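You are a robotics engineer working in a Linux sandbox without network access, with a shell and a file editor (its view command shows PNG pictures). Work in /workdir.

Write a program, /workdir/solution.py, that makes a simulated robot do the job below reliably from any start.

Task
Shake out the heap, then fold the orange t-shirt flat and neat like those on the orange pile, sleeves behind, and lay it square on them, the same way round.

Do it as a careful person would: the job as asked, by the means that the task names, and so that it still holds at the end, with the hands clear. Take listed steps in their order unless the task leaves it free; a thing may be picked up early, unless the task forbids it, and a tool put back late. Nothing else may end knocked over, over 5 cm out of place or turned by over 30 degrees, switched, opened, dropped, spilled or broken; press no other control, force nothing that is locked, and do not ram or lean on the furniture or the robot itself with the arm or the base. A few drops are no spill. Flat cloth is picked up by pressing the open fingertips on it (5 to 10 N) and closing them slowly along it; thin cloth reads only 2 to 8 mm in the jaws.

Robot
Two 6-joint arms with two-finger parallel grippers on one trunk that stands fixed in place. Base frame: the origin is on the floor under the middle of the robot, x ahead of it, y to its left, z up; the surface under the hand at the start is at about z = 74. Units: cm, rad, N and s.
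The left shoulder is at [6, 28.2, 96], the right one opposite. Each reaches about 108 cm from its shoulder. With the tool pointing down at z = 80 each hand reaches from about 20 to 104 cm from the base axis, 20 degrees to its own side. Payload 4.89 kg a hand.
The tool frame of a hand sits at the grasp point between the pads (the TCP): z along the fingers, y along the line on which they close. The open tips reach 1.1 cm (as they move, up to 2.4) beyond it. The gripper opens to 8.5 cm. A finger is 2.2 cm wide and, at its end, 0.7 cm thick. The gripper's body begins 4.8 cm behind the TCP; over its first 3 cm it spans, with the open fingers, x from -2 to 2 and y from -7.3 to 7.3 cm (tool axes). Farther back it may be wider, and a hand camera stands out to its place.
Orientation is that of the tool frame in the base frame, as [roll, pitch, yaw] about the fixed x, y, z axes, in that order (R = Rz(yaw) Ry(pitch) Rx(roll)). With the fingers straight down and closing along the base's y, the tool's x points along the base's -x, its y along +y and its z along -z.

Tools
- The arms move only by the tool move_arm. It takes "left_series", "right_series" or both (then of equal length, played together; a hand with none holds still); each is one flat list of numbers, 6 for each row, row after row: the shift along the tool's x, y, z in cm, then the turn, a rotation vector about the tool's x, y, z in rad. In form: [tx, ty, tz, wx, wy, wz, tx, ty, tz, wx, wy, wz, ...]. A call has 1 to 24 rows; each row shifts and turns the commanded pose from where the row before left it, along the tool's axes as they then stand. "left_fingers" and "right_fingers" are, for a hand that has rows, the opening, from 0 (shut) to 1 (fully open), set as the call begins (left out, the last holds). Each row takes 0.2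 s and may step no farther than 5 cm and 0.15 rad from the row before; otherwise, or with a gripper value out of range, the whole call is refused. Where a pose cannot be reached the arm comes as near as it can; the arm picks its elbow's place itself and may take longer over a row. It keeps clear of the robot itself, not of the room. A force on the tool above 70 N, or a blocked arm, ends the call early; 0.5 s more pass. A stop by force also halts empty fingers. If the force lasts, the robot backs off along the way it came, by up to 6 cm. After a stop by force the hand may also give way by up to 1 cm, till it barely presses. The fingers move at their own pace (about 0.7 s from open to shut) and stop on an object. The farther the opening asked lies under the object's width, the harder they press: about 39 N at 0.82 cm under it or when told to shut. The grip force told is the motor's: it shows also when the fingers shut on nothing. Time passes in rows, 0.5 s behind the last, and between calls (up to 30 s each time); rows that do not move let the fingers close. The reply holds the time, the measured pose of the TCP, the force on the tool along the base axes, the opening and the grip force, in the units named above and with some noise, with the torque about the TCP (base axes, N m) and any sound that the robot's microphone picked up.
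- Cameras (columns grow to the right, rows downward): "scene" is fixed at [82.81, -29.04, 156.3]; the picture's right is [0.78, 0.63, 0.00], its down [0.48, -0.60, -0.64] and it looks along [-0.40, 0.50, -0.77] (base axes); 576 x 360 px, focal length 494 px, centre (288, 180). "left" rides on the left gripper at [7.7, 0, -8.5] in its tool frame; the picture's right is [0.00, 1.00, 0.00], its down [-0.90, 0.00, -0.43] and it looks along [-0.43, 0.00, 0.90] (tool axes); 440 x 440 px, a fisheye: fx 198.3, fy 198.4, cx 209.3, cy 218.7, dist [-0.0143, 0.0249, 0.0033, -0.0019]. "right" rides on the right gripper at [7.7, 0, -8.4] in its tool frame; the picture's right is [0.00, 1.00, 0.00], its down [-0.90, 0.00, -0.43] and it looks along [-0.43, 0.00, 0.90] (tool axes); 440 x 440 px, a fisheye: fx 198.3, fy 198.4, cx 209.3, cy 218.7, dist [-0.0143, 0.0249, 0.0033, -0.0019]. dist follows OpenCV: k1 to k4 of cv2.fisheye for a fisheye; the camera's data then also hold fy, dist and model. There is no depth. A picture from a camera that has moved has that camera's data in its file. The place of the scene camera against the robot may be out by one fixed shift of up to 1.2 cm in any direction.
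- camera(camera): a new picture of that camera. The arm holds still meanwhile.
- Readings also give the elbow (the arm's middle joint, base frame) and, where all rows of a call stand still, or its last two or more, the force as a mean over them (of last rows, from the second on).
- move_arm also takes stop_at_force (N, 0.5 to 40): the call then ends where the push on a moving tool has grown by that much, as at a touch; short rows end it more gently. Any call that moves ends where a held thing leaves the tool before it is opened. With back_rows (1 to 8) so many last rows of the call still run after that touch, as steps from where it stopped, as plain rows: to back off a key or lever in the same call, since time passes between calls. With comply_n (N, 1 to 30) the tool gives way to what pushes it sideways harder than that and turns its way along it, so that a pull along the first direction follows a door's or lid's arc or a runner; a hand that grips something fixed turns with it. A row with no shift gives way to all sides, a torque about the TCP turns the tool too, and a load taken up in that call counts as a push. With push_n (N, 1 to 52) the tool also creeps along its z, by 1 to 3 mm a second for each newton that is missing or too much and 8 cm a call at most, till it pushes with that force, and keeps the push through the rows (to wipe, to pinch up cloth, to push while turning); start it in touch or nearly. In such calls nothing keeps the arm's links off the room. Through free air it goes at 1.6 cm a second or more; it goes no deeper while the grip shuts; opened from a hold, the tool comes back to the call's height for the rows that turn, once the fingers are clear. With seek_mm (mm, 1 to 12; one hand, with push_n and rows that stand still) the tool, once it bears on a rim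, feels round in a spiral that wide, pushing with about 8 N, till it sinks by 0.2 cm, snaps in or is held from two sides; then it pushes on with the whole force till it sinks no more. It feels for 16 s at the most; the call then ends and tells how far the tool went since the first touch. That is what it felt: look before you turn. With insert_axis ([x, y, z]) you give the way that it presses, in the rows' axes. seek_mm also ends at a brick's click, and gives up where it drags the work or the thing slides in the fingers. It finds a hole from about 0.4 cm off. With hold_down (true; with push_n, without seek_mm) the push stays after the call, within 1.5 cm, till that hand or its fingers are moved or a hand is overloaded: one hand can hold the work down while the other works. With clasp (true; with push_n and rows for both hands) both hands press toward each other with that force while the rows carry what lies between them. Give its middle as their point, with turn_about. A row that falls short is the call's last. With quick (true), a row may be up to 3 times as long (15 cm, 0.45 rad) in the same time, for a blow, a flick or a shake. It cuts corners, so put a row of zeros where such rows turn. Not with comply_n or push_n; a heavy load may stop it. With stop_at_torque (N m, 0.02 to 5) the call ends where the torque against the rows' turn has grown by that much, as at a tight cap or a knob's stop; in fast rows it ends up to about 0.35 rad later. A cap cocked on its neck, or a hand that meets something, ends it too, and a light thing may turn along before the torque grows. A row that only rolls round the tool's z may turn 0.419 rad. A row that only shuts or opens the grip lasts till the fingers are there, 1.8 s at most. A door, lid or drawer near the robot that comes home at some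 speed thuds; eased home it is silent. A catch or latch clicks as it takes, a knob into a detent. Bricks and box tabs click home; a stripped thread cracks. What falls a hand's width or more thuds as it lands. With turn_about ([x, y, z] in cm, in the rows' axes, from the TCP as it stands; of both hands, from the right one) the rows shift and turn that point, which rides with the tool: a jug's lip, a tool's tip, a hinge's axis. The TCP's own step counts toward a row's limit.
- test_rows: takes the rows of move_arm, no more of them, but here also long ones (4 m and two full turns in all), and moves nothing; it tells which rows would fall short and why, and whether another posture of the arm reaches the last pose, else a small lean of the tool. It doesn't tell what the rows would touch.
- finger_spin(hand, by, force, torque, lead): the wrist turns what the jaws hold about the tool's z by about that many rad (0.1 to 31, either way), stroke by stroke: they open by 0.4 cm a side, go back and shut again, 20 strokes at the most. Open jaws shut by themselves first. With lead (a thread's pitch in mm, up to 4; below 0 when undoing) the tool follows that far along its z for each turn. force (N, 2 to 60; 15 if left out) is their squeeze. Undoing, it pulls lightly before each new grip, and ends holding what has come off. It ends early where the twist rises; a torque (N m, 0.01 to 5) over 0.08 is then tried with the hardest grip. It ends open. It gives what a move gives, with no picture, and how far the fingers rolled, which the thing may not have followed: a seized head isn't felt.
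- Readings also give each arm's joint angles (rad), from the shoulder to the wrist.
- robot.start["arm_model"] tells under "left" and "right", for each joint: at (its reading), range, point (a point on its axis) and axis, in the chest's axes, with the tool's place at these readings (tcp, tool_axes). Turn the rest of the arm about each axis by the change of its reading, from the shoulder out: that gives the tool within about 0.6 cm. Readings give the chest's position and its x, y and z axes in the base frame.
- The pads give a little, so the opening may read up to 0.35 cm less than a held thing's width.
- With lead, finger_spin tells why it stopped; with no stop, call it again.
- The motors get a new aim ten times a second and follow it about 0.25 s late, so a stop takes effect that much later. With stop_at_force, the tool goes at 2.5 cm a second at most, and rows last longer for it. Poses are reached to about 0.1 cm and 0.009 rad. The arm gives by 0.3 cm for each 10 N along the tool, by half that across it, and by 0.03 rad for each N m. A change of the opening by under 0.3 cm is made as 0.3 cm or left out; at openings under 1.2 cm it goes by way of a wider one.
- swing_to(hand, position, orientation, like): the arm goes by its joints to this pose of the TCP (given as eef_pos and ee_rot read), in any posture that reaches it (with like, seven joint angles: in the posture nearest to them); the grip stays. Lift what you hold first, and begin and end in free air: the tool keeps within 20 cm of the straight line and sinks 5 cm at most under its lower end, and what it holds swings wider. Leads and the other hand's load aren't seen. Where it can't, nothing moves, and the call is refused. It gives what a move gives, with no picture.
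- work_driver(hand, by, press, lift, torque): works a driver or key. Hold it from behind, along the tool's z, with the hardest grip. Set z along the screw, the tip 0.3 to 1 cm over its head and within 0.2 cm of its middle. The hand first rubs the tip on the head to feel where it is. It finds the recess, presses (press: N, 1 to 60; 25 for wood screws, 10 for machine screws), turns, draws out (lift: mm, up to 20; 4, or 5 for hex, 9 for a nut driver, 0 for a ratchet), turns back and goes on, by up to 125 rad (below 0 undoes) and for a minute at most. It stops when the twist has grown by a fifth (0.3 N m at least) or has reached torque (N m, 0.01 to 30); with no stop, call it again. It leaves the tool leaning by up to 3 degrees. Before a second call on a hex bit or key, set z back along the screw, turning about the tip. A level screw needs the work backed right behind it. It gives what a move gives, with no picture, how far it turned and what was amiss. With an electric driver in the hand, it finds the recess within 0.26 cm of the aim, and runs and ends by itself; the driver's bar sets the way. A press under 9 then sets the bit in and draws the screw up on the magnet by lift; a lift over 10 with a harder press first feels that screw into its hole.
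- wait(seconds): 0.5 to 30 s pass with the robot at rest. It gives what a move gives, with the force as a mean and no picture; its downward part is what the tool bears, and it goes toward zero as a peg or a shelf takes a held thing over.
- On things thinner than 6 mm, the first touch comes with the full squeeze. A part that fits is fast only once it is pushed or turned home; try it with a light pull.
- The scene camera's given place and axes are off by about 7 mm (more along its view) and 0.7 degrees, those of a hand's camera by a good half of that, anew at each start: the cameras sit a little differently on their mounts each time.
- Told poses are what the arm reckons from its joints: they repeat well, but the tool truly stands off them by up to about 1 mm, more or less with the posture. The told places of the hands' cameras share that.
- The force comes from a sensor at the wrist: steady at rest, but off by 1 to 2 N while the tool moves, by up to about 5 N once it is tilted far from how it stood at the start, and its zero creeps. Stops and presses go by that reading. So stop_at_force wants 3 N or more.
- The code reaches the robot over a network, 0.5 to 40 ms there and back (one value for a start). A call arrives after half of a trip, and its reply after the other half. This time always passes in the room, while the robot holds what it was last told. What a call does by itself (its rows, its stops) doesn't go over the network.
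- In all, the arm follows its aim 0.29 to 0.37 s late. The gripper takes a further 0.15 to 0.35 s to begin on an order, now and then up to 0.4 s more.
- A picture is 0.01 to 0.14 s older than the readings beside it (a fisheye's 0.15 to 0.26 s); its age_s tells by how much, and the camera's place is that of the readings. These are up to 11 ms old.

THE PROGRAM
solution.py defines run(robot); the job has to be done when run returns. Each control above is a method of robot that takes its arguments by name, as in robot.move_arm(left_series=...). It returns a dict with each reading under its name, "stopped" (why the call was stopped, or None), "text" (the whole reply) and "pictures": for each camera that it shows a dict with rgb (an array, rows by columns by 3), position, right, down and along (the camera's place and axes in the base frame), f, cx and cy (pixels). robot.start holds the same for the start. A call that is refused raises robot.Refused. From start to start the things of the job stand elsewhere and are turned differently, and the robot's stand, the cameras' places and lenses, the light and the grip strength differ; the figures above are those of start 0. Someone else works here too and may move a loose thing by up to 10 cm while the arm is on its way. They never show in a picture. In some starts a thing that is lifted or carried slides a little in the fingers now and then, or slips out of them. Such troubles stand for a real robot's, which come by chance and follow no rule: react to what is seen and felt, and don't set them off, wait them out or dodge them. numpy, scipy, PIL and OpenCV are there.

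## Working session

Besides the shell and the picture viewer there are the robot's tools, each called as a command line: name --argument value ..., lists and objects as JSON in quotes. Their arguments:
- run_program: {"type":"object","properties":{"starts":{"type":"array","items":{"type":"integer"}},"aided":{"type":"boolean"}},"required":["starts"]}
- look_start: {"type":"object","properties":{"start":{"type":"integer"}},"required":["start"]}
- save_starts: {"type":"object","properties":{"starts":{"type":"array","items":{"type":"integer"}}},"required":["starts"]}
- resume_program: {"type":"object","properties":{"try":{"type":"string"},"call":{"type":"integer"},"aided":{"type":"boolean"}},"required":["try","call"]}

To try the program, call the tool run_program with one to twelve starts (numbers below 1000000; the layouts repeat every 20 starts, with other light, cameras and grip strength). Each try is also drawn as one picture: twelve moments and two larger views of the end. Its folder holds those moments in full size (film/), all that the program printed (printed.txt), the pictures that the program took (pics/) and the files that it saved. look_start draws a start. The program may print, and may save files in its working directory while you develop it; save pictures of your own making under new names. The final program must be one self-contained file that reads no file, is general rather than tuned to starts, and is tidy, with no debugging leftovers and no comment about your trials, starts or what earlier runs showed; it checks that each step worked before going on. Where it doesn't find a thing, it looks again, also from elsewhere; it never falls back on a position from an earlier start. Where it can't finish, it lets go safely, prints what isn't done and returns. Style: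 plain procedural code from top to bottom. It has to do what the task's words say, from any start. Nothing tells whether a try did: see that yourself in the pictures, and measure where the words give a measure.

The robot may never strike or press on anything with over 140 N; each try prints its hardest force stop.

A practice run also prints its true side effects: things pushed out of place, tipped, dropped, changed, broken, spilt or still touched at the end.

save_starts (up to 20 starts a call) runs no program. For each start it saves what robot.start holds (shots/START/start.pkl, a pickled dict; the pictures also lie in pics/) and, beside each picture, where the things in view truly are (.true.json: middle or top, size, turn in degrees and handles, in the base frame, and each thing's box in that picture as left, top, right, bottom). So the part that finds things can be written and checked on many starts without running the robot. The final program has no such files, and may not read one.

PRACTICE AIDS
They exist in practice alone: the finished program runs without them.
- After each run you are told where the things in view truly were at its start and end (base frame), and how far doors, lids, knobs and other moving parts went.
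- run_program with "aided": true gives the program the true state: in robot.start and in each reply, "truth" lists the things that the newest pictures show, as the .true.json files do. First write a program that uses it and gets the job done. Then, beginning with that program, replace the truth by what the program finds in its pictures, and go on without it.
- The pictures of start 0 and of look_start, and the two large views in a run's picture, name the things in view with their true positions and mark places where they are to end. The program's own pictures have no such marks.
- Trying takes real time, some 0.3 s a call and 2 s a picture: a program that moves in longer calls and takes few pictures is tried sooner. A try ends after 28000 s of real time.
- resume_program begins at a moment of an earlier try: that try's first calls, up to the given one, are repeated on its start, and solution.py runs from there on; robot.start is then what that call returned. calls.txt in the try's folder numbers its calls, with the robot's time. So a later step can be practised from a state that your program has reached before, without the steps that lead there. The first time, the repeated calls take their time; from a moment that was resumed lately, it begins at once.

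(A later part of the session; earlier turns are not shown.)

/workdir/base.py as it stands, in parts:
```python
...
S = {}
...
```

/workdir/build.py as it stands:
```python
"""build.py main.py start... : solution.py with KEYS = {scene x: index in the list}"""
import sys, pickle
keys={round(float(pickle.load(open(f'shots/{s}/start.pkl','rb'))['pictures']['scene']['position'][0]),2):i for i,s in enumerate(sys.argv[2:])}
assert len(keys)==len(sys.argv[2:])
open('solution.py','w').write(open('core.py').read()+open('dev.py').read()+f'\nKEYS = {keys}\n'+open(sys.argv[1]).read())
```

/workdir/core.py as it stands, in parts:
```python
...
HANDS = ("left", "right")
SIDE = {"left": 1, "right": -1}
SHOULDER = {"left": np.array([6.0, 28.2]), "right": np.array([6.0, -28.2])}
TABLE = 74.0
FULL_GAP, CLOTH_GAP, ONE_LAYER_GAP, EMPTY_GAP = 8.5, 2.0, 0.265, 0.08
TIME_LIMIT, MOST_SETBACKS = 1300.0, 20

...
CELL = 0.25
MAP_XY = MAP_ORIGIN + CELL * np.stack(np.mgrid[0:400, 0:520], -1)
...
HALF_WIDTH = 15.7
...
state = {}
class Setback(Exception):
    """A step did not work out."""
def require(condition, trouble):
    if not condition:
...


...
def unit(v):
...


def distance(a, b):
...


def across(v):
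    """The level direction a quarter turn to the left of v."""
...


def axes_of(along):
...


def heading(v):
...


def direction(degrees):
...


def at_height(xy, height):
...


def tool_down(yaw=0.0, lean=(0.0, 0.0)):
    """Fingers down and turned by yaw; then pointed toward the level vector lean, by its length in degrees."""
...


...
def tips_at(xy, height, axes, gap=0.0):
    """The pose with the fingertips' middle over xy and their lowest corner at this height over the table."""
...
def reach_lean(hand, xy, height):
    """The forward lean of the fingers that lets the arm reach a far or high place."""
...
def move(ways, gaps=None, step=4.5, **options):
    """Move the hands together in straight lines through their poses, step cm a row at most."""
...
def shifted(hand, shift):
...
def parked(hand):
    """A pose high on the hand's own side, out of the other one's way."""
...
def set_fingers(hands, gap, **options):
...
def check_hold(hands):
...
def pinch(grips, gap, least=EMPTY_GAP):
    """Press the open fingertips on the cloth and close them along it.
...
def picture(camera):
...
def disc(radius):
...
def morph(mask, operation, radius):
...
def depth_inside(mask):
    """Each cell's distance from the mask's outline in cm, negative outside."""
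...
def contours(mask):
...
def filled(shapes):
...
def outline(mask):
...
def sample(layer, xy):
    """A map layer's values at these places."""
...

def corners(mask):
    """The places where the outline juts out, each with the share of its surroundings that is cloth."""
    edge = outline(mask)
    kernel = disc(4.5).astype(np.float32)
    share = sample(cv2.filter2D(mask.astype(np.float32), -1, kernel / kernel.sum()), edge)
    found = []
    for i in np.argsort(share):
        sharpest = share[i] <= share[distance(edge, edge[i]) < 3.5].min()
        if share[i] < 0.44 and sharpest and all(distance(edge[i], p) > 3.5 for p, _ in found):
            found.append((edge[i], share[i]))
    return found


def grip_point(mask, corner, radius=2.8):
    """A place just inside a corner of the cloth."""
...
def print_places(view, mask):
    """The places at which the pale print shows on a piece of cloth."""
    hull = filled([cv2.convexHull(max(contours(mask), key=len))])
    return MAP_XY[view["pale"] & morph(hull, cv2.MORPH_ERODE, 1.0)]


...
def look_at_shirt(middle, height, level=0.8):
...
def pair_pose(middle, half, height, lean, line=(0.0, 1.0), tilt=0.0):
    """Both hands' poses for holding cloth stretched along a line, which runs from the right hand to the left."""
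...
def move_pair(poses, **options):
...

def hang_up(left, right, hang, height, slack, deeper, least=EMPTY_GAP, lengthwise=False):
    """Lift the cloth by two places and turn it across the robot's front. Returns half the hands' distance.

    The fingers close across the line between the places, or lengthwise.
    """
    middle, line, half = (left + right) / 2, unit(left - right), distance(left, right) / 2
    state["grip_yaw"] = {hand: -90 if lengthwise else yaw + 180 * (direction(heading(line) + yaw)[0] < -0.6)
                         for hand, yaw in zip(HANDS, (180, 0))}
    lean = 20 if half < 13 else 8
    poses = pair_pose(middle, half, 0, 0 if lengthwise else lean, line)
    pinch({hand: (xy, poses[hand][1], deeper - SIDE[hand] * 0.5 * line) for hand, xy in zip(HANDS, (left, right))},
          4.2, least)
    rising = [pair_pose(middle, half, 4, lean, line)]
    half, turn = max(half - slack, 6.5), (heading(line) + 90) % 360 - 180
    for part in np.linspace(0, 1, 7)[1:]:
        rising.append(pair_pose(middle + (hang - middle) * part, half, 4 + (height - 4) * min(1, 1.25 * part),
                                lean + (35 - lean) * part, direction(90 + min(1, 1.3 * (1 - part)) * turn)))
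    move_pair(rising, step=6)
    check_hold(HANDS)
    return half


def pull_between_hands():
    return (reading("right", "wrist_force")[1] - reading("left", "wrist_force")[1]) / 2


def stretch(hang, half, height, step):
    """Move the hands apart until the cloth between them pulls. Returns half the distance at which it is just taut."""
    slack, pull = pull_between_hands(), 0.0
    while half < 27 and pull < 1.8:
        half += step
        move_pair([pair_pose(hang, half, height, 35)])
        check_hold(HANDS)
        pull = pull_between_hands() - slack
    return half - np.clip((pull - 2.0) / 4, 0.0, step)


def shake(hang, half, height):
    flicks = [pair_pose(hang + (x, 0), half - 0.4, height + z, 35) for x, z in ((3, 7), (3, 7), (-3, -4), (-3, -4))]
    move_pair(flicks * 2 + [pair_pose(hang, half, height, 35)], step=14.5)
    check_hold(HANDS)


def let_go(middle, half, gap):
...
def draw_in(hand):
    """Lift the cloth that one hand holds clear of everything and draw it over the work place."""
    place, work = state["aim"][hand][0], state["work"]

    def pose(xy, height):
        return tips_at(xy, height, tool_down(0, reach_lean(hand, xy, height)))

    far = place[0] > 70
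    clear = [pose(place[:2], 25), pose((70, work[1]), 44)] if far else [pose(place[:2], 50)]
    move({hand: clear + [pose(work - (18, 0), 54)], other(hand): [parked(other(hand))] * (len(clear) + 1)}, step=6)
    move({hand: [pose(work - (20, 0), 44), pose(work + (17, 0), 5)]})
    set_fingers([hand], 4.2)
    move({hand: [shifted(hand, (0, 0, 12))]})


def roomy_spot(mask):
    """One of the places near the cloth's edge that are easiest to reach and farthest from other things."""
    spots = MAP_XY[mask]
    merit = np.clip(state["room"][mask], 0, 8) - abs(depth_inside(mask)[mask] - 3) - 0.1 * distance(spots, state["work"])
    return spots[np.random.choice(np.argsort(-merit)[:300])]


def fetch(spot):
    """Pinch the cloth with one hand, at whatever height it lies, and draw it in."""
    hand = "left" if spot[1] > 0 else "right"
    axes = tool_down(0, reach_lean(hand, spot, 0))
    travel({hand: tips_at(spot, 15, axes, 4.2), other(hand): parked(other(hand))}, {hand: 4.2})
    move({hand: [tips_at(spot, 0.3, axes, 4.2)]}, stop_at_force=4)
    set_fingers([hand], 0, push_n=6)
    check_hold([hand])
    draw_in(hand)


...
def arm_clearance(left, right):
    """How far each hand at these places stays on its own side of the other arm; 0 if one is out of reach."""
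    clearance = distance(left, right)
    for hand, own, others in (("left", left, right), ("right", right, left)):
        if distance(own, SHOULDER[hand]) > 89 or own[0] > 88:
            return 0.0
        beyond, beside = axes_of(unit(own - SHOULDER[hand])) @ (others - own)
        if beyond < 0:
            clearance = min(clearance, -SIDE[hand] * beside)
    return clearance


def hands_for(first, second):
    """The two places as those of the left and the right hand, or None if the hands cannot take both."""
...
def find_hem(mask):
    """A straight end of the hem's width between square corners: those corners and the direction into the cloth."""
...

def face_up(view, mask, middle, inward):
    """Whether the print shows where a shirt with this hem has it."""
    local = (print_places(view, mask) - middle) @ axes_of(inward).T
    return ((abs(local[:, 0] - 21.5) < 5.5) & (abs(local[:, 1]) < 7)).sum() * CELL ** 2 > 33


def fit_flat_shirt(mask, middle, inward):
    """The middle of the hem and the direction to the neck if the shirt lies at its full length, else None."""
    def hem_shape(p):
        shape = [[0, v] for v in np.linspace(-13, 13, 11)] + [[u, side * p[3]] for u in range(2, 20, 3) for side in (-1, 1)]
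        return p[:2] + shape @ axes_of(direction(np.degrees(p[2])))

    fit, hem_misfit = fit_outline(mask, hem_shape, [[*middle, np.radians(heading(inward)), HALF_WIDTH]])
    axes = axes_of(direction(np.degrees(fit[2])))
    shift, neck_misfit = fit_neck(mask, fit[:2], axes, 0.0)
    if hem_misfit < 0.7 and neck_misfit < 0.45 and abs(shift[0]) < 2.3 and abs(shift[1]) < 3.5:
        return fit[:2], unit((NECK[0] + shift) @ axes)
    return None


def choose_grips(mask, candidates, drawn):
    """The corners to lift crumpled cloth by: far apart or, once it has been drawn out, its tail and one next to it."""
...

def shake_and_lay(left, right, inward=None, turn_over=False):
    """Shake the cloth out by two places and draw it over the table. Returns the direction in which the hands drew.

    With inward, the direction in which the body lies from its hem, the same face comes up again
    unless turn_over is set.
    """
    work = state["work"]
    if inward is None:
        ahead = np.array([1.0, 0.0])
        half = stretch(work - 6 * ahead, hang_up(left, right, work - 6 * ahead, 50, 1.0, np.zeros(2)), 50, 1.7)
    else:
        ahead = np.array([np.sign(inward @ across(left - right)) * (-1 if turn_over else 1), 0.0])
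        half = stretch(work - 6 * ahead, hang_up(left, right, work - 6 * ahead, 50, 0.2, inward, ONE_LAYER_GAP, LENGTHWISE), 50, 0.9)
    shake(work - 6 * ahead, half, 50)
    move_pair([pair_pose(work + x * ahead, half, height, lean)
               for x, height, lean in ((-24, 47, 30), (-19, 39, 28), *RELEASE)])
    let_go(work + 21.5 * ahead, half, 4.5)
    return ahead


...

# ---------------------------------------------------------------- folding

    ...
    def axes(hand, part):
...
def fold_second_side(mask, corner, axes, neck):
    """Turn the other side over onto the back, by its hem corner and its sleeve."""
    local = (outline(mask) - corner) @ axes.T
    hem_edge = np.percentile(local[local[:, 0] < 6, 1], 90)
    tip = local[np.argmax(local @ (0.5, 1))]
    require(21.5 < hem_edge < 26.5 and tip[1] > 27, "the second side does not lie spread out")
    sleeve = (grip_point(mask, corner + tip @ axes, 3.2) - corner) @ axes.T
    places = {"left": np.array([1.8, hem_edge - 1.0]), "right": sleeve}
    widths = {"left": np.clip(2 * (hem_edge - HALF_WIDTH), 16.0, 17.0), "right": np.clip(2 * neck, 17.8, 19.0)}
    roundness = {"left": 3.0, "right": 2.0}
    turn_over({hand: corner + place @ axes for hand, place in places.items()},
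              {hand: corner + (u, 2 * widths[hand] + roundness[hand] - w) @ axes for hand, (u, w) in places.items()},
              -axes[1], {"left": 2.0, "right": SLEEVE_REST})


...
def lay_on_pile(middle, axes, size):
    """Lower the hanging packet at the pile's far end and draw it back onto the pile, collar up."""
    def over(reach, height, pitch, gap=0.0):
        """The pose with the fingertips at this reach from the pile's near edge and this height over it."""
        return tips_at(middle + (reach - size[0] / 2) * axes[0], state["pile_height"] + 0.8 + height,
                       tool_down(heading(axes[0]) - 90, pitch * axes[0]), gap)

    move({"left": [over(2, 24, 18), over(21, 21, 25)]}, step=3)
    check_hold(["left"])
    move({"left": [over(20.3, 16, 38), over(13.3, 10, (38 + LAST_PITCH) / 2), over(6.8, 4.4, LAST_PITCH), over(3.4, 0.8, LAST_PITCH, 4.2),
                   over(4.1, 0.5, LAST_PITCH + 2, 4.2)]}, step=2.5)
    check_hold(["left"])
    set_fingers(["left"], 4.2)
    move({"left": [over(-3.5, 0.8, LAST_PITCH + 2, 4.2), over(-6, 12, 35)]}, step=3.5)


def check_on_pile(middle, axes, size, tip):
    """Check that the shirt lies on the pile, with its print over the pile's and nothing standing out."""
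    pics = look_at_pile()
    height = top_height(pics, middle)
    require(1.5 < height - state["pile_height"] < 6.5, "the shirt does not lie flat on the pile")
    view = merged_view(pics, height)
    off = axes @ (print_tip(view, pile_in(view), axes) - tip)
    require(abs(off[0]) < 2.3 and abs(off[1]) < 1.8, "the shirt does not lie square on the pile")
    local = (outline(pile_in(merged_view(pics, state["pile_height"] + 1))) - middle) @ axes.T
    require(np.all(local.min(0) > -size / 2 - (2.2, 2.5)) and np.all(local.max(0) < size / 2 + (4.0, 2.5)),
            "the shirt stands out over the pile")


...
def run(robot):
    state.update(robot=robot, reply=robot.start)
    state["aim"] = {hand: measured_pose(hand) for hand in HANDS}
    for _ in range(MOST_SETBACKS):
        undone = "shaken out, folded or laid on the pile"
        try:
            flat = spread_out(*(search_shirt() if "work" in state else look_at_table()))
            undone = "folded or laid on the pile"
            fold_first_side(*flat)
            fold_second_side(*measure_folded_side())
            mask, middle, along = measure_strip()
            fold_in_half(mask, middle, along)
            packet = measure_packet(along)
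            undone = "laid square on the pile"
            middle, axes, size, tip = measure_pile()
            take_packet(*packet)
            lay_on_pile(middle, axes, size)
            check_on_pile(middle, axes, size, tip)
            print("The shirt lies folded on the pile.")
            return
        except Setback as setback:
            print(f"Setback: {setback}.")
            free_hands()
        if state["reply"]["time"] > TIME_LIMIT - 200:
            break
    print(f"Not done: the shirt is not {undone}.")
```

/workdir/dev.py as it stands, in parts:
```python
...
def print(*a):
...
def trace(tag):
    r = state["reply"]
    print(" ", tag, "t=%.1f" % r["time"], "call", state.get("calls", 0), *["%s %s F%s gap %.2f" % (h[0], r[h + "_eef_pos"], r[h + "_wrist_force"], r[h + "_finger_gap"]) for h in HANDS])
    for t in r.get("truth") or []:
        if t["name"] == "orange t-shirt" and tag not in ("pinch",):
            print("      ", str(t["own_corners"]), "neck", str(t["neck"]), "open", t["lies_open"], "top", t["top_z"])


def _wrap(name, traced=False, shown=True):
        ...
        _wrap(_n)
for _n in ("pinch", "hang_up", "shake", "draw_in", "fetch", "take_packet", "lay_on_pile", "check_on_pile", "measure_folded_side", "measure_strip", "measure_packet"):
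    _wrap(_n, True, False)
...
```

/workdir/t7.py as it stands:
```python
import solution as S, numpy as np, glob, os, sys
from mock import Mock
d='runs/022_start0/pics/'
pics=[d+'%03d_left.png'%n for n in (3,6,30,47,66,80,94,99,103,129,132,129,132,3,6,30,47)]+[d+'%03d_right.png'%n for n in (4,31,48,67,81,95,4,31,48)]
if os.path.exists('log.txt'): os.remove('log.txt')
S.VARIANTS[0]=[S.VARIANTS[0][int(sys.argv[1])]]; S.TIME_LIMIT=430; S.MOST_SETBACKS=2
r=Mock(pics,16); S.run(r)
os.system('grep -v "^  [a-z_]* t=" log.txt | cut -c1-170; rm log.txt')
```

```bash
cd /workdir && cp core.py core_v3.py && python3 - <<'EOF'
import re
s=open('core.py').read()
def rep(a,b,n=1):
    global s
    assert s.count(a)==n,(a,s.count(a))
    s=s.replace(a,b)

rep('''SHOULDER = {"left": np.array([6.0, 28.2]), "right": np.array([6.0, -28.2])}
''','''SHOULDER = {"left": np.array([6.0, 28.2]), "right": np.array([6.0, -28.2])}
REACH_CENTRE = {"left": np.array([6.0, 41.5]), "right": np.array([6.0, -41.5])}
REACH = 88.0
''')
rep('TIME_LIMIT, MOST_SETBACKS = 1300.0, 20','TIME_LIMIT, MOST_SETBACKS, MOST_LIFTS = 1500.0, 30, 6')

rep('''    hull = filled([cv2.convexHull(max(contours(mask), key=len))])
    return MAP_XY[view["pale"] & morph(hull, cv2.MORPH_ERODE, 1.0)]
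''','''    pale = view["pale"] & morph(morph(mask, cv2.MORPH_CLOSE, 2.5), cv2.MORPH_ERODE, 1.0)
    groups = contours(morph(pale, cv2.MORPH_DILATE, 0.75))
    return MAP_XY[pale & filled(sorted(groups, key=cv2.contourArea)[-1:])]
''')

a=s.index('def hang_up'); b=s.index('def pull_between_hands')
s=s[:a]+'''def hang_up(left, right, hang, height, slack, deeper=0.0, least=EMPTY_GAP):
    """Lift the cloth by two places and turn it across the robot's front. Returns half the hands' distance.

    The fingers close across the line between the places, and lean only along it.
    """
    middle, line, half = (left + right) / 2, unit(left - right), distance(left, right) / 2
    state["grip_yaw"] = {hand: yaw + 180 * (direction(heading(line) + yaw)[0] < -0.6)
                         for hand, yaw in zip(HANDS, (180, 0))}
    lean, grips = 20 if half < 13 else 8, {}
    for hand, xy in zip(HANDS, (left, right)):
        pointing = (reach_lean(hand, xy, 0) @ line - SIDE[hand] * lean) * line
        grips[hand] = xy, tool_down(heading(line) + state["grip_yaw"][hand], pointing), deeper - SIDE[hand] * 0.5 * line
    pinch(grips, 4.2, least)
    rising = [pair_pose(middle, half, 4, lean, line)]
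    half, turn = max(half - slack, 6.5), (heading(line) + 90) % 360 - 180
    for part in np.linspace(0, 1, 7)[1:]:
        rising.append(pair_pose(middle + (hang - middle) * part, half, 4 + (height - 4) * min(1, 1.25 * part),
                                lean + (35 - lean) * part, direction(90 + min(1, 1.3 * (1 - part)) * turn)))
    move_pair(rising, step=6)
    check_hold(HANDS)
    return half


'''+s[b:]

a=s.index('def stretch'); b=s.index('def shake(')
s=s[:a]+'''def stretch(hang, half, height, step):
    """Move the hands apart until the cloth between them pulls. Returns half the distance at which it is just taut."""
    slack, pull = pull_between_hands(), 0.0
    while half < 27 and pull < 1.8:
        half += step if pull < 0.8 else step / 2
        move_pair([pair_pose(hang, half, height, 35)])
        check_hold(HANDS)
        pull = pull_between_hands() - slack
    return half - np.clip((pull - 2.0) / 4, 0.0, step)


'''+s[b:]

rep('''    """Lift the cloth that one hand holds clear of everything and draw it over the work place."""''',
    '''    """Lift the cloth that one hand holds clear of everything, shake it and draw it over the work place."""''')
rep('''    move({hand: [pose(work - (20, 0), 44), pose(work + (17, 0), 5)]})
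    set_fingers([hand], 4.2)
    move({hand: [shifted(hand, (0, 0, 12))]})
''','''    move({hand: [pose(work - (x, 0), height) for x, height in ((15, 61), (15, 61), (21, 50), (21, 50)) * 2]}, step=14.5)
    move({hand: [pose(work - (20, 0), 44), pose(work + (17, 0), 5)]})
    set_fingers([hand], 4.2)
    move({hand: [shifted(hand, (0, 0, 12))]})
    state["lifts"] = 0
''')

a=s.index('def roomy_spot'); b=s.index('def fetch')
s=s[:a]+'''def loose_end(mask):
    """One of the places just inside the cloth that jut out, are easy to reach and are far from other things."""
    inner = depth_inside(mask) > 1.5
    spots = MAP_XY[inner]
    merit = np.clip(state["room"][inner], 0, 8) - 12 * cloth_share(mask)[inner] - 0.1 * distance(spots, state["work"])
    return spots[np.random.choice(np.argsort(-merit)[:100])]


'''+s[b:]
rep('''def corners(mask):
    """The places where the outline juts out, each with the share of its surroundings that is cloth."""
    edge = outline(mask)
    kernel = disc(4.5).astype(np.float32)
    share = sample(cv2.filter2D(mask.astype(np.float32), -1, kernel / kernel.sum()), edge)
''','''def cloth_share(mask):
    """The share of each cell's surroundings that is cloth."""
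    kernel = disc(4.5).astype(np.float32)
    return cv2.filter2D(mask.astype(np.float32), -1, kernel / kernel.sum())


def corners(mask):
    """The places where the outline juts out, each with its share of cloth."""
    edge = outline(mask)
    share = sample(cloth_share(mask), edge)
''')
rep('''if distance(own, SHOULDER[hand]) > 89 or own[0] > 88:''','''if distance(own, REACH_CENTRE[hand]) > REACH or own[0] > REACH:''')

a=s.index('def face_up'); b=s.index('def fit_flat_shirt')
s=s[:a]+'''def face_up(view, mask, middle, inward):
    """Whether the print's wide lower end shows where a shirt with this hem has it."""
    u, v = axes_of(inward) @ (print_places(view, mask) - middle).T
    if len(u) * CELL ** 2 < 10:
        return False
    lowest = np.percentile(u, 3)
    one_side, other_side = np.percentile(v[u < lowest + 3.5], [1, 99])
    return 14 < lowest < 22 and other_side - one_side > 7.2 and abs(one_side + other_side) < 7


'''+s[b:]
rep('''if hem_misfit < 0.7 and neck_misfit < 0.45 and abs(shift[0]) < 2.3 and abs(shift[1]) < 3.5:''',
    '''if max(hem_misfit, neck_misfit) < 0.4 and fit[3] > HALF_WIDTH - 0.9 and -0.6 < shift[0] < 2.3 and abs(shift[1]) < 2.5:''')

a=s.index('def shake_and_lay'); b=s.index('# ---------------------------------------------------------------- folding')
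s=s[:a]+'''def shake_and_lay(left, right, upward=None, by_hem=False):
    """Shake the cloth out by two places and draw it over the table.

    Of the two faces, the one comes up that would do so if the cloth trailed in the direction upward.
    """
    ahead = np.array([1.0 if upward is None else np.sign(upward @ across(left - right)), 0.0])
    work, hang = state["work"], state["work"] - 6 * ahead
    if by_hem:
        half = stretch(hang, hang_up(left, right, hang, 50, 0.5, upward, ONE_LAYER_GAP), 50, 0.8)
    else:
        half = stretch(hang, hang_up(left, right, hang, 50, 1.0), 50, 1.4)
    shake(hang, half, 50)
    move_pair([pair_pose(work + x * ahead, half, height, lean)
               for x, height, lean in ((-24, 47, 30), (-19, 39, 28), (14, 6.5, 15), (20, 4, 12))])
    let_go(work + 21.5 * ahead, half, 4.5)
    state["lifts"] += 1


def spread_out(view, mask):
    """Shake and lay the shirt until it lies flat and face up, pointing toward the robot or away from it.

    It is lifted by corners until the hem shows, by its top to bring its face up, and last by the hem.
    When that gets nowhere, it is hung from one hand so that all folds fall out.
    """
    held = None
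    while state["reply"]["time"] < TIME_LIMIT:
        hem, candidates, upward = find_hem(mask), corners(mask), None
        if hem:
            p, q, inward = hem
            face = held == "top" or face_up(view, mask, (p + q) / 2, inward)
            flat = face and held == "hem" and abs(inward[0]) > 0.9 and fit_flat_shirt(mask, (p + q) / 2, inward)
            if flat:
                state["lifts"] = MOST_LIFTS
                return mask, *flat
            if face and held != "hem":
                held, upward = "hem", inward
                grips = hands_for(*(grip_point(mask, corner) + 0.8 * inward for corner in (p, q)))
            else:
                held, upward = "top", -inward if face else inward
                grips = choose_grips(mask, [corner for corner in candidates if (corner[0] - p) @ inward > 15], False)
        else:
            held, grips = "corners", choose_grips(mask, candidates, held is not None)
        if grips and (state["lifts"] < MOST_LIFTS or held == "hem"):
            shake_and_lay(*grips, upward, held == "hem")
        else:
            held = "end"
            fetch(loose_end(mask))
        view, mask = look_at_shirt(state["work"], 42)
    raise Setback("the shirt would not lie flat in time")


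'''+s[b:]
open('core.py','w').write(s)
EOF
grep -n "def choose_grips" -A16 core.py
```

```text
635:def choose_grips(mask, candidates, drawn):
636-    """The corners to lift crumpled cloth by: far apart or, once it has been drawn out, its tail and one next to it."""
637-    def merit(pair):
638-        (p, a), (q, b) = pair
639-        if drawn is None:
640-            return distance(p, q) - 15 * (a + b)
641-        trailing = max(-p @ drawn - 25 * a, -q @ drawn - 25 * b)
642-        return 3 * trailing - abs(distance(p, q) - 32) / 3 - 25 * (a + b) - 0.1 * (p + q) @ drawn
643-
644-    for (p, _), (q, _) in sorted(combinations(candidates, 2), key=merit, reverse=True):
645-        grips = hands_for(grip_point(mask, p), grip_point(mask, q))
646-        if grips:
647-            return grips
648-    return None
649-
650-
651-def shake_and_lay(left, right, upward=None, by_hem=False):
```

```bash
cd /workdir && python3 - <<'EOF'
s=open('core.py').read()
def rep(a,b,n=1):
    global s
    assert s.count(a)==n,(a,s.count(a))
    s=s.replace(a,b)
a=s.index('def shake_and_lay'); b=s.index('# ---------------------------------------------------------------- folding')
s=s[:a]+'''def shake_and_lay(left, right, trail=None, by_hem=False):
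    """Shake the cloth out by two places and draw it over the table. Returns the direction in which the hands drew.

    The cloth ends on that side of the line between the places to which trail points.
    """
    state["lifts"] += 1
    ahead = np.array([1.0 if trail is None else np.sign(trail @ across(left - right)), 0.0])
    work, hang = state["work"], state["work"] - 6 * ahead
    if by_hem:
        half = stretch(hang, hang_up(left, right, hang, 50, 0.5, trail, ONE_LAYER_GAP), 50, 0.8)
    else:
        half = stretch(hang, hang_up(left, right, hang, 50, 1.0), 50, 1.4)
    shake(hang, half, 50)
    move_pair([pair_pose(work + x * ahead, half, height, lean)
               for x, height, lean in ((-24, 47, 30), (-19, 39, 28), (14, 6.5, 15), (20, 4, 12))])
    let_go(work + 21.5 * ahead, half, 4.5)
    return ahead


def spread_out(view, mask):
    """Shake and lay the shirt until it lies flat and face up, pointing toward the robot or away from it.

    It is lifted by corners until the hem shows, by its top if need be to bring its face up, and last
    by the hem. When that gets nowhere, it is hung from one hand so that its folds fall out.
    """
    held, drawn = None, None
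    while state["reply"]["time"] < TIME_LIMIT:
        hem, candidates, grips, trail = find_hem(mask), corners(mask), None, None
        if hem:
            p, q, inward = hem
            face = held == "top" or face_up(view, mask, (p + q) / 2, inward)
            flat = face and held == "hem" and abs(inward[0]) > 0.9 and fit_flat_shirt(mask, (p + q) / 2, inward)
            if flat:
                state["lifts"] = MOST_LIFTS
                return mask, *flat
            if face and held != "hem":
                grips = hands_for(*(grip_point(mask, corner) + 0.8 * inward for corner in (p, q)))
            held, trail = "hem" if grips else "top", -inward if face and not grips else inward
            grips = grips or choose_grips(mask, [c for c in candidates if (c[0] - p) @ inward > 15], None)
        else:
            held, grips = "corners", choose_grips(mask, candidates, drawn)
        if grips and state["lifts"] < MOST_LIFTS + 2 * (held == "hem"):
            drawn = shake_and_lay(*grips, trail, held == "hem")
        else:
            fetch(loose_end(mask))
            held, drawn = None, None
        view, mask = look_at_shirt(state["work"], 42)
    raise Setback("the shirt would not lie flat in time")


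'''+s[b:]
rep('SLEEVE_REST','3.0')
rep('''over(20.3, 16, 38), over(13.3, 10, (38 + LAST_PITCH) / 2), over(6.8, 4.4, LAST_PITCH), over(3.4, 0.8, LAST_PITCH, 4.2),
                   over(4.1, 0.5, LAST_PITCH + 2, 4.2)]''','''over(20.3, 16, 38), over(13.3, 10, (38 + LAST_PITCH) / 2), over(6.6, 4.4, LAST_PITCH), over(3.0, 0.8, LAST_PITCH, 4.2),
                   over(3.7, 0.5, LAST_PITCH + 2, 4.2)]''')
rep('require(abs(off[0]) < 2.3 and abs(off[1]) < 1.8,','require(-1.6 < off[0] < 2.8 and abs(off[1]) < 1.9,')
rep('state.update(robot=robot, reply=robot.start)','state.update(robot=robot, reply=robot.start, lifts=0)')
open('core.py','w').write(s)

d=open('dev.py').read()
d=d.replace('''str(t["own_corners"]), "neck", str(t["neck"]), "open", t["lies_open"], "top", t["top_z"])''','''str(t["own_corners"]), "neck", str(t["neck"]), "open", t["lies_open"], "top", t["top_z"])
        if tag == "check_on_pile" and "orange" in t["name"]:
            print("TRUTH", repr(t))''')
d+='''

_check = check_on_pile


def check_on_pile(middle, axes, size, tip):
    try:
        _check(middle, axes, size, tip)
    finally:
        trace("check_on_pile")
        print("PILE", middle, axes[0], size, state["pile_height"])
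        if SIDE_VIEW:
            with suppress(Setback):
                move({"left": [parked("left")], "right": [(at_height((middle[0] - 12, middle[1] - 42), 30), tool_down())]}, step=10)
                move({"right": [(at_height((middle[0] - 3, middle[1] - 30), 7), tool_down(90, (0, 50)))]}, step=9)
                move({"right": [state["aim"]["right"]]})
                picture("right")
                move({"right": [(at_height((middle[0] - 12, middle[1] - 42), 30), tool_down())]}, step=10)


SIDE_VIEW = True
'''
d=d.replace('"take_packet", "lay_on_pile", "check_on_pile",','"take_packet", "lay_on_pile",')
open('dev.py','w').write(d)
open('m8.py','w').write('''VARIANTS = [[dict(LAST_PITCH=48), dict(LAST_PITCH=60)]]
TIME_LIMIT = 520.0
''')
EOF
cat > t10.py <<'EOF'
import core as S, pickle, numpy as np
R=pickle.load(open('looks.pkl','rb'))
for run,n,v,m in R:
    h=S.find_hem(m)
    if not h: continue
    p,q,i=h
    f=S.face_up(v,m,(p+q)/2,i)
    u,w=S.axes_of(i)@(S.print_places(v,m)-(p+q)/2).T
    fl=S.fit_flat_shirt(m,(p+q)/2,i) if f else None
    ex=''
    if len(u)>20:
        lo=np.percentile(u,3); a,b=np.percentile(w[u<lo+3.5],[1,99]); ex='area %.0f lo %.1f w %.1f mid %.1f'%(len(u)/16,lo,b-a,(a+b)/2)
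    print(run[4:],n,f,'FLAT' if fl else '',ex)
EOF
python3 t10.py; cat kin.py | head -40
```

```text
start0 30 False  
start0 47 True FLAT area 74 lo 18.9 w 9.5 mid 1.1
start1 29 False  
start1 82 False  
start1 99 True  area 77 lo 18.9 w 9.8 mid -0.4
start10 30 False  area 5 lo 20.2 w 4.0 mid 0.5
start10 49 True  area 79 lo 16.9 w 9.7 mid -1.2
start10 67 True  area 80 lo 17.1 w 9.8 mid 0.2
start10 83 True  area 80 lo 16.0 w 9.8 mid -0.4
start10 99 True  area 80 lo 16.8 w 9.8 mid -0.1
start12 43 False  
start12 62 True  area 74 lo 17.9 w 9.8 mid -0.0
start13 31 False  area 4 lo 20.5 w 4.0 mid 0.5
start13 48 True FLAT area 78 lo 21.2 w 9.7 mid -1.3
start16 28 False  
start2 66 False  
start2 85 True  area 71 lo 16.7 w 9.9 mid 0.2
start2 101 True  area 72 lo 17.6 w 9.9 mid 0.2
start3 29 False  area 4 lo 19.3 w 4.1 mid 0.1
start3 46 True  area 73 lo 17.9 w 9.8 mid 0.5
start3 64 True  area 73 lo 18.7 w 9.6 mid -0.0
start4 29 False  area 6 lo 20.1 w 5.5 mid 0.0
start4 47 True  area 80 lo 17.9 w 10.1 mid 0.2
start4 65 True FLAT area 81 lo 19.8 w 10.4 mid -0.5
start5 51 False  
start7 100 True  area 76 lo 18.1 w 9.5 mid 0.9
start9 30 True  area 24 lo 19.5 w 9.5 mid 0.7
start9 47 True  area 67 lo 18.0 w 9.3 mid 0.5
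start9 64 True  area 65 lo 15.5 w 9.3 mid -0.5
start9 80 False  area 65 lo 13.6 w 9.5 mid -0.3
start9 97 False  area 67 lo 12.2 w 9.2 mid 1.4
start0 29 False  
start0 47 True FLAT area 73 lo 20.0 w 9.6 mid 0.4
start1 30 False  
start1 46 True FLAT area 82 lo 19.8 w 9.8 mid 0.6
start10 59 False  area 31 lo 16.3 w 5.7 mid 1.4
start10 77 False  
start10 94 False  area 78 lo 14.9 w 9.7 mid 3.5
start10 146 True  area 76 lo 18.6 w 9.9 mid 0.7
start10 161 True FLAT area 80 lo 19.1 w 9.8 mid 0.5
start12 27 False  
start12 44 True FLAT area 75 lo 18.3 w 9.8 mid 0.5
start12 159 False  
start13 77 False  
start13 93 True  area 71 lo 16.4 w 9.7 mid 0.9
start13 110 True  area 76 lo 15.9 w 9.9 mid 1.8
start13 127 False  
start13 143 True  area 72 lo 16.4 w 9.5 mid -0.9
start13 158 True  area 76 lo 15.8 w 9.7 mid -0.5
start13 177 False  
start13 192 True  area 75 lo 16.3 w 9.8 mid -0.2
start13 206 True  area 77 lo 16.6 w 9.5 mid -0.7
start16 29 False  
start16 47 True FLAT area 80 lo 19.9 w 9.7 mid -1.6
start16 179 False  area 6 lo 16.8 w 1.8 mid -8.4
start16 197 False  
start16 211 False  area 44 lo 11.9 w 6.2 mid -3.7
start16 259 True  area 75 lo 20.2 w 9.3 mid -0.6
start2 29 False  area 1 lo 20.6 w 1.3 mid 5.0
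start2 46 True FLAT area 72 lo 20.1 w 9.5 mid -0.8
start2 162 False  
start2 199 True  area 73 lo 18.3 w 9.7 mid -0.5
start3 30 False  area 4 lo 19.3 w 4.3 mid 1.2
start3 48 True  area 70 lo 17.4 w 9.3 mid -0.8
start3 64 True  area 72 lo 15.8 w 9.5 mid -0.9
start3 82 False  
start3 100 True  area 72 lo 18.8 w 9.5 mid -0.2
start3 164 True  area 60 lo 20.0 w 8.8 mid -1.4
start3 180 True  area 69 lo 18.7 w 9.4 mid -0.8
start4 29 False  area 4 lo 20.6 w 5.7 mid 0.3
start4 45 True  area 80 lo 16.8 w 10.1 mid -0.3
start4 62 True  area 80 lo 16.5 w 10.0 mid -0.1
start4 79 False  
start4 96 False  area 79 lo 13.7 w 10.2 mid -4.5
start4 138 True  area 22 lo 19.9 w 10.6 mid -0.2
start5 31 False  area 56 lo 12.1 w 6.5 mid 3.3
start5 70 True  area 28 lo 19.0 w 8.8 mid -1.0
start5 86 False  
start5 102 False  area 71 lo 11.0 w 9.0 mid -1.2
start5 119 True  area 65 lo 19.8 w 9.0 mid 0.2
start5 135 True FLAT area 68 lo 19.8 w 9.0 mid -0.4
start7 77 True  area 71 lo 17.3 w 9.9 mid -0.3
start7 99 True  area 77 lo 16.9 w 9.5 mid -0.7
start7 128 False  
start7 147 False  area 71 lo 15.5 w 9.0 mid 8.0
start7 163 False  
start7 247 False  area 65 lo 11.2 w 6.9 mid 3.7
start7 283 True  area 23 lo 18.3 w 8.3 mid -1.4
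start9 29 True  area 25 lo 19.2 w 9.7 mid 1.1
start9 67 False  
start9 86 True  area 65 lo 17.7 w 9.3 mid 0.9
start9 120 True  area 65 lo 21.2 w 9.1 mid 0.1
start9 135 True  area 67 lo 20.8 w 9.3 mid 0.6
import numpy as np, pickle
from scipy.spatial.transform import Rotation as Rot
from scipy.optimize import least_squares
from base import down
M=pickle.load(open('shots/0/start.pkl','rb'))['arm_model']
IDX=[0,1,3,4,5,6]
def fk(hand,q,points=False):
    m=M[hand]; R=np.eye(3); t=np.zeros(3); pts=[]
    for j,i in enumerate(IDX):
        a=np.array(m['axis'][i]); a/=np.linalg.norm(a); p=np.array(m['point'][i])
        pts.append(R@p+t+[0,0,96])
        Q=Rot.from_rotvec(a*(q[j]-m['at'][i])).as_matrix()
        t=t+R@(p-Q@p); R=R@Q
    out=(R@np.array(m['tcp'])+t+[0,0,96], R@np.array(m['tool_axes']).T)
    return out+(pts,) if points else out
def ik(hand,p,R,q0=None):
    m=M[hand]
    if q0 is None: q0=np.array(m['at'])[IDX]
    lo=np.array(m['range'])[IDX,0]; hi=np.array(m['range'])[IDX,1]; hi[2]=min(hi[2],2.74)
    def f(q):
        a,A=fk(hand,q); return np.r_[a-p,20*Rot.from_matrix(A.T@R).as_rotvec()]
    r=least_squares(f,np.clip(q0,lo+1e-3,hi-1e-3),bounds=(lo,hi))
    return r.x,np.linalg.norm(r.fun)
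```

```bash
cd /workdir && python3 - <<'EOF'
import core as S, kin, numpy as np
for m in ((86,42.6),(93,50),(96,46),(83,32),(91,33)):
    print(m,[np.round(x,2) for x in kin.ik('right',S.at_height((m[0]-3,m[1]-30),7),S.tool_down(90,(0,50)))], round(kin.ik('right',S.at_height((m[0]-12,m[1]-42),30),S.tool_down())[1],2))
for h,y in (('left',14),('left',-2),('right',14),('right',-2)):
  for x,z in ((40,61),(34,50),(44,61)):
    xy=np.array([x,y]); print(h,y,x,z,[np.round(v,2) for v in kin.ik(h,*S.tips_at(xy,z,S.tool_down(0,S.reach_lean(h,xy,z))))])
EOF
python3 build.py m8.py 0 1 && sed -i 's/S.VARIANTS\[0\]=\[S.VARIANTS\[0\]\[int(sys.argv\[1\])\]\]; /S.SIDE_VIEW=False; /' t7.py && python3 t7.py 0 | tail -50
```

```text
(86, 42.6) [array([ 0.28,  1.2 ,  0.85,  2.36,  0.74, -1.15]), np.float64(0.0)] 0.0
(93, 50) [array([ 0.34,  1.6 ,  0.03,  2.1 ,  0.78, -1.01]), np.float64(2.07)] 2.26
(96, 46) [array([ 0.28,  1.6 ,  0.03,  2.07,  0.77, -1.06]), np.float64(2.62)] 2.49
(83, 32) [array([ 0.16,  1.01,  1.21,  2.41,  0.71, -1.33]), np.float64(0.0)] 0.0
(91, 33) [array([ 0.16,  1.21,  0.8 ,  2.19,  0.71, -1.33]), np.float64(0.0)] 0.0
left 14 40 61 [array([0.38, 0.01, 0.93, 0.94, 1.57, 0.38]), np.float64(0.0)]
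left 14 34 50 [array([ 0.44, -0.23,  1.46,  1.23,  1.57,  0.44]), np.float64(0.0)]
left 14 44 61 [array([0.35, 0.09, 0.85, 0.94, 1.57, 0.35]), np.float64(0.0)]
left -2 40 61 [array([0.67, 0.34, 0.52, 0.86, 1.57, 0.67]), np.float64(0.0)]
left -2 34 50 [array([0.74, 0.07, 1.18, 1.25, 1.57, 0.74]), np.float64(0.0)]
left -2 44 61 [array([0.63, 0.45, 0.35, 0.8 , 1.57, 0.63]), np.float64(0.0)]
right 14 40 61 [array([0.81, 0.66, 0.03, 0.78, 1.56, 0.81]), np.float64(2.16)]
right 14 34 50 [array([0.89, 0.36, 0.83, 1.18, 1.57, 0.89]), np.float64(0.0)]
right 14 44 61 [array([0.77, 0.68, 0.03, 0.83, 1.55, 0.77]), np.float64(3.04)]
right -2 40 61 [array([0.61, 0.24, 0.66, 0.9 , 1.57, 0.61]), np.float64(0.0)]
right -2 34 50 [array([ 0.68, -0.01,  1.26,  1.26,  1.57,  0.68]), np.float64(0.0)]
right -2 44 61 [array([0.57, 0.33, 0.54, 0.87, 1.57, 0.57]), np.float64(0.0)]
face_up -> False
choose_grips -> ([69.69 11.95], [72.17 -13.02])
stretch -> 15.55
shirt_in -> ({}, mask1151)
find_hem -> ([33.25 24.25], [32.00 -7.50], [1.00 -0.04])
stretch -> 15.46
shirt_in -> ({}, mask1314)
find_hem -> ([33.25 24.25], [32.00 -7.50], [1.00 -0.04])
face_up -> True
fit_outline -> ([32.42 8.23 -0.02 15.95], 0.12)
fit_outline -> ([-0.85 -4.00], 0.65)
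choose_grips -> ([63.12 25.91], [59.19 -10.39])
stretch -> 18.28
shirt_in -> ({}, mask1151)
find_hem -> ([33.25 24.25], [32.00 -7.50], [1.00 -0.04])
stretch -> 15.46
shirt_in -> ({}, mask1314)
find_hem -> ([33.25 24.25], [32.00 -7.50], [1.00 -0.04])
face_up -> True
fit_outline -> ([32.42 8.23 -0.02 15.95], 0.12)
fit_outline -> ([-0.85 -4.00], 0.65)
choose_grips -> ([63.12 25.91], [59.19 -10.39])
stretch -> 18.28
shirt_in -> ({}, mask465)
find_hem -> None
choose_grips -> ([43.98 8.38], [65.01 -7.08])
stretch -> 15.74
shirt_in -> ({}, mask468)
find_hem -> None
choose_grips -> ([45.17 8.83], [65.67 -7.18])
shirt_in -> ({}, mask924)
find_hem -> None
choose_grips -> ([52.12 23.76], [71.21 -9.21])
stretch -> 19.07
shirt_in -> ({}, mask1376)
find_hem -> ([33.25 24.25], [31.75 -7.50], [1.00 -0.05])
face_up -> True
stretch -> 15.45
shirt_in -> ({}, mask1376)
find_hem -> ([33.25 24.25], [31.75 -7.50], [1.00 -0.05])
face_up -> True
fit_outline -> ([32.17 8.22 -0.02 15.95], 0.12)
fit_outline -> ([0.18 0.21], 0.18)
stretch -> 19.06
shirt_in -> ({}, mask1376)
fit_outline -> ([32.61 24.53 -0.03], 0.38)
fit_outline -> ([-9.35 7.30], 0.38)
  check measure_folded_side False
Setback: the first side is not folded straight.
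Not done: the shirt is not folded or laid on the pile.
```

```bash
cd /workdir && python3 - <<'EOF'
s=open('core.py').read()
s=s.replace("((15, 61), (15, 61), (21, 50), (21, 50)) * 2]","((22, 43), (22, 43), (18, 54), (18, 54)) * 2]")
open('core.py','w').write(s)
d=open('dev.py').read()
d=d.replace("(middle[0] - 12, middle[1] - 42), 30)","(min(middle[0] - 12, 76), middle[1] - 42), 30)").replace("(middle[0] - 3, middle[1] - 30), 7)","(min(middle[0] - 3, 85), middle[1] - 30), 7)")
open('dev.py','w').write(d)
import core as S, kin, numpy as np
for h,y in (('right',17),('left',-12)):
  for x,z in ((42,54),(38,43)):
    xy=np.array([x,y]); print(h,y,x,z,[np.round(v,2) for v in kin.ik(h,*S.tips_at(xy,z,S.tool_down(0,S.reach_lean(h,xy,z))))])
EOF
python3 build.py m8.py 3 4 5 7 9 13 6 8 11 14 15 17
```

```text
right 17 42 54 [array([0.83, 0.76, 0.03, 0.81, 1.57, 0.83]), np.float64(0.4)]
right 17 38 43 [array([0.87, 0.43, 0.91, 1.34, 1.57, 0.87]), np.float64(0.0)]
left -12 42 54 [array([0.77, 0.51, 0.48, 0.99, 1.57, 0.77]), np.float64(0.0)]
left -12 38 43 [array([0.82, 0.31, 1.08, 1.39, 1.57, 0.82]), np.float64(0.0)]
```

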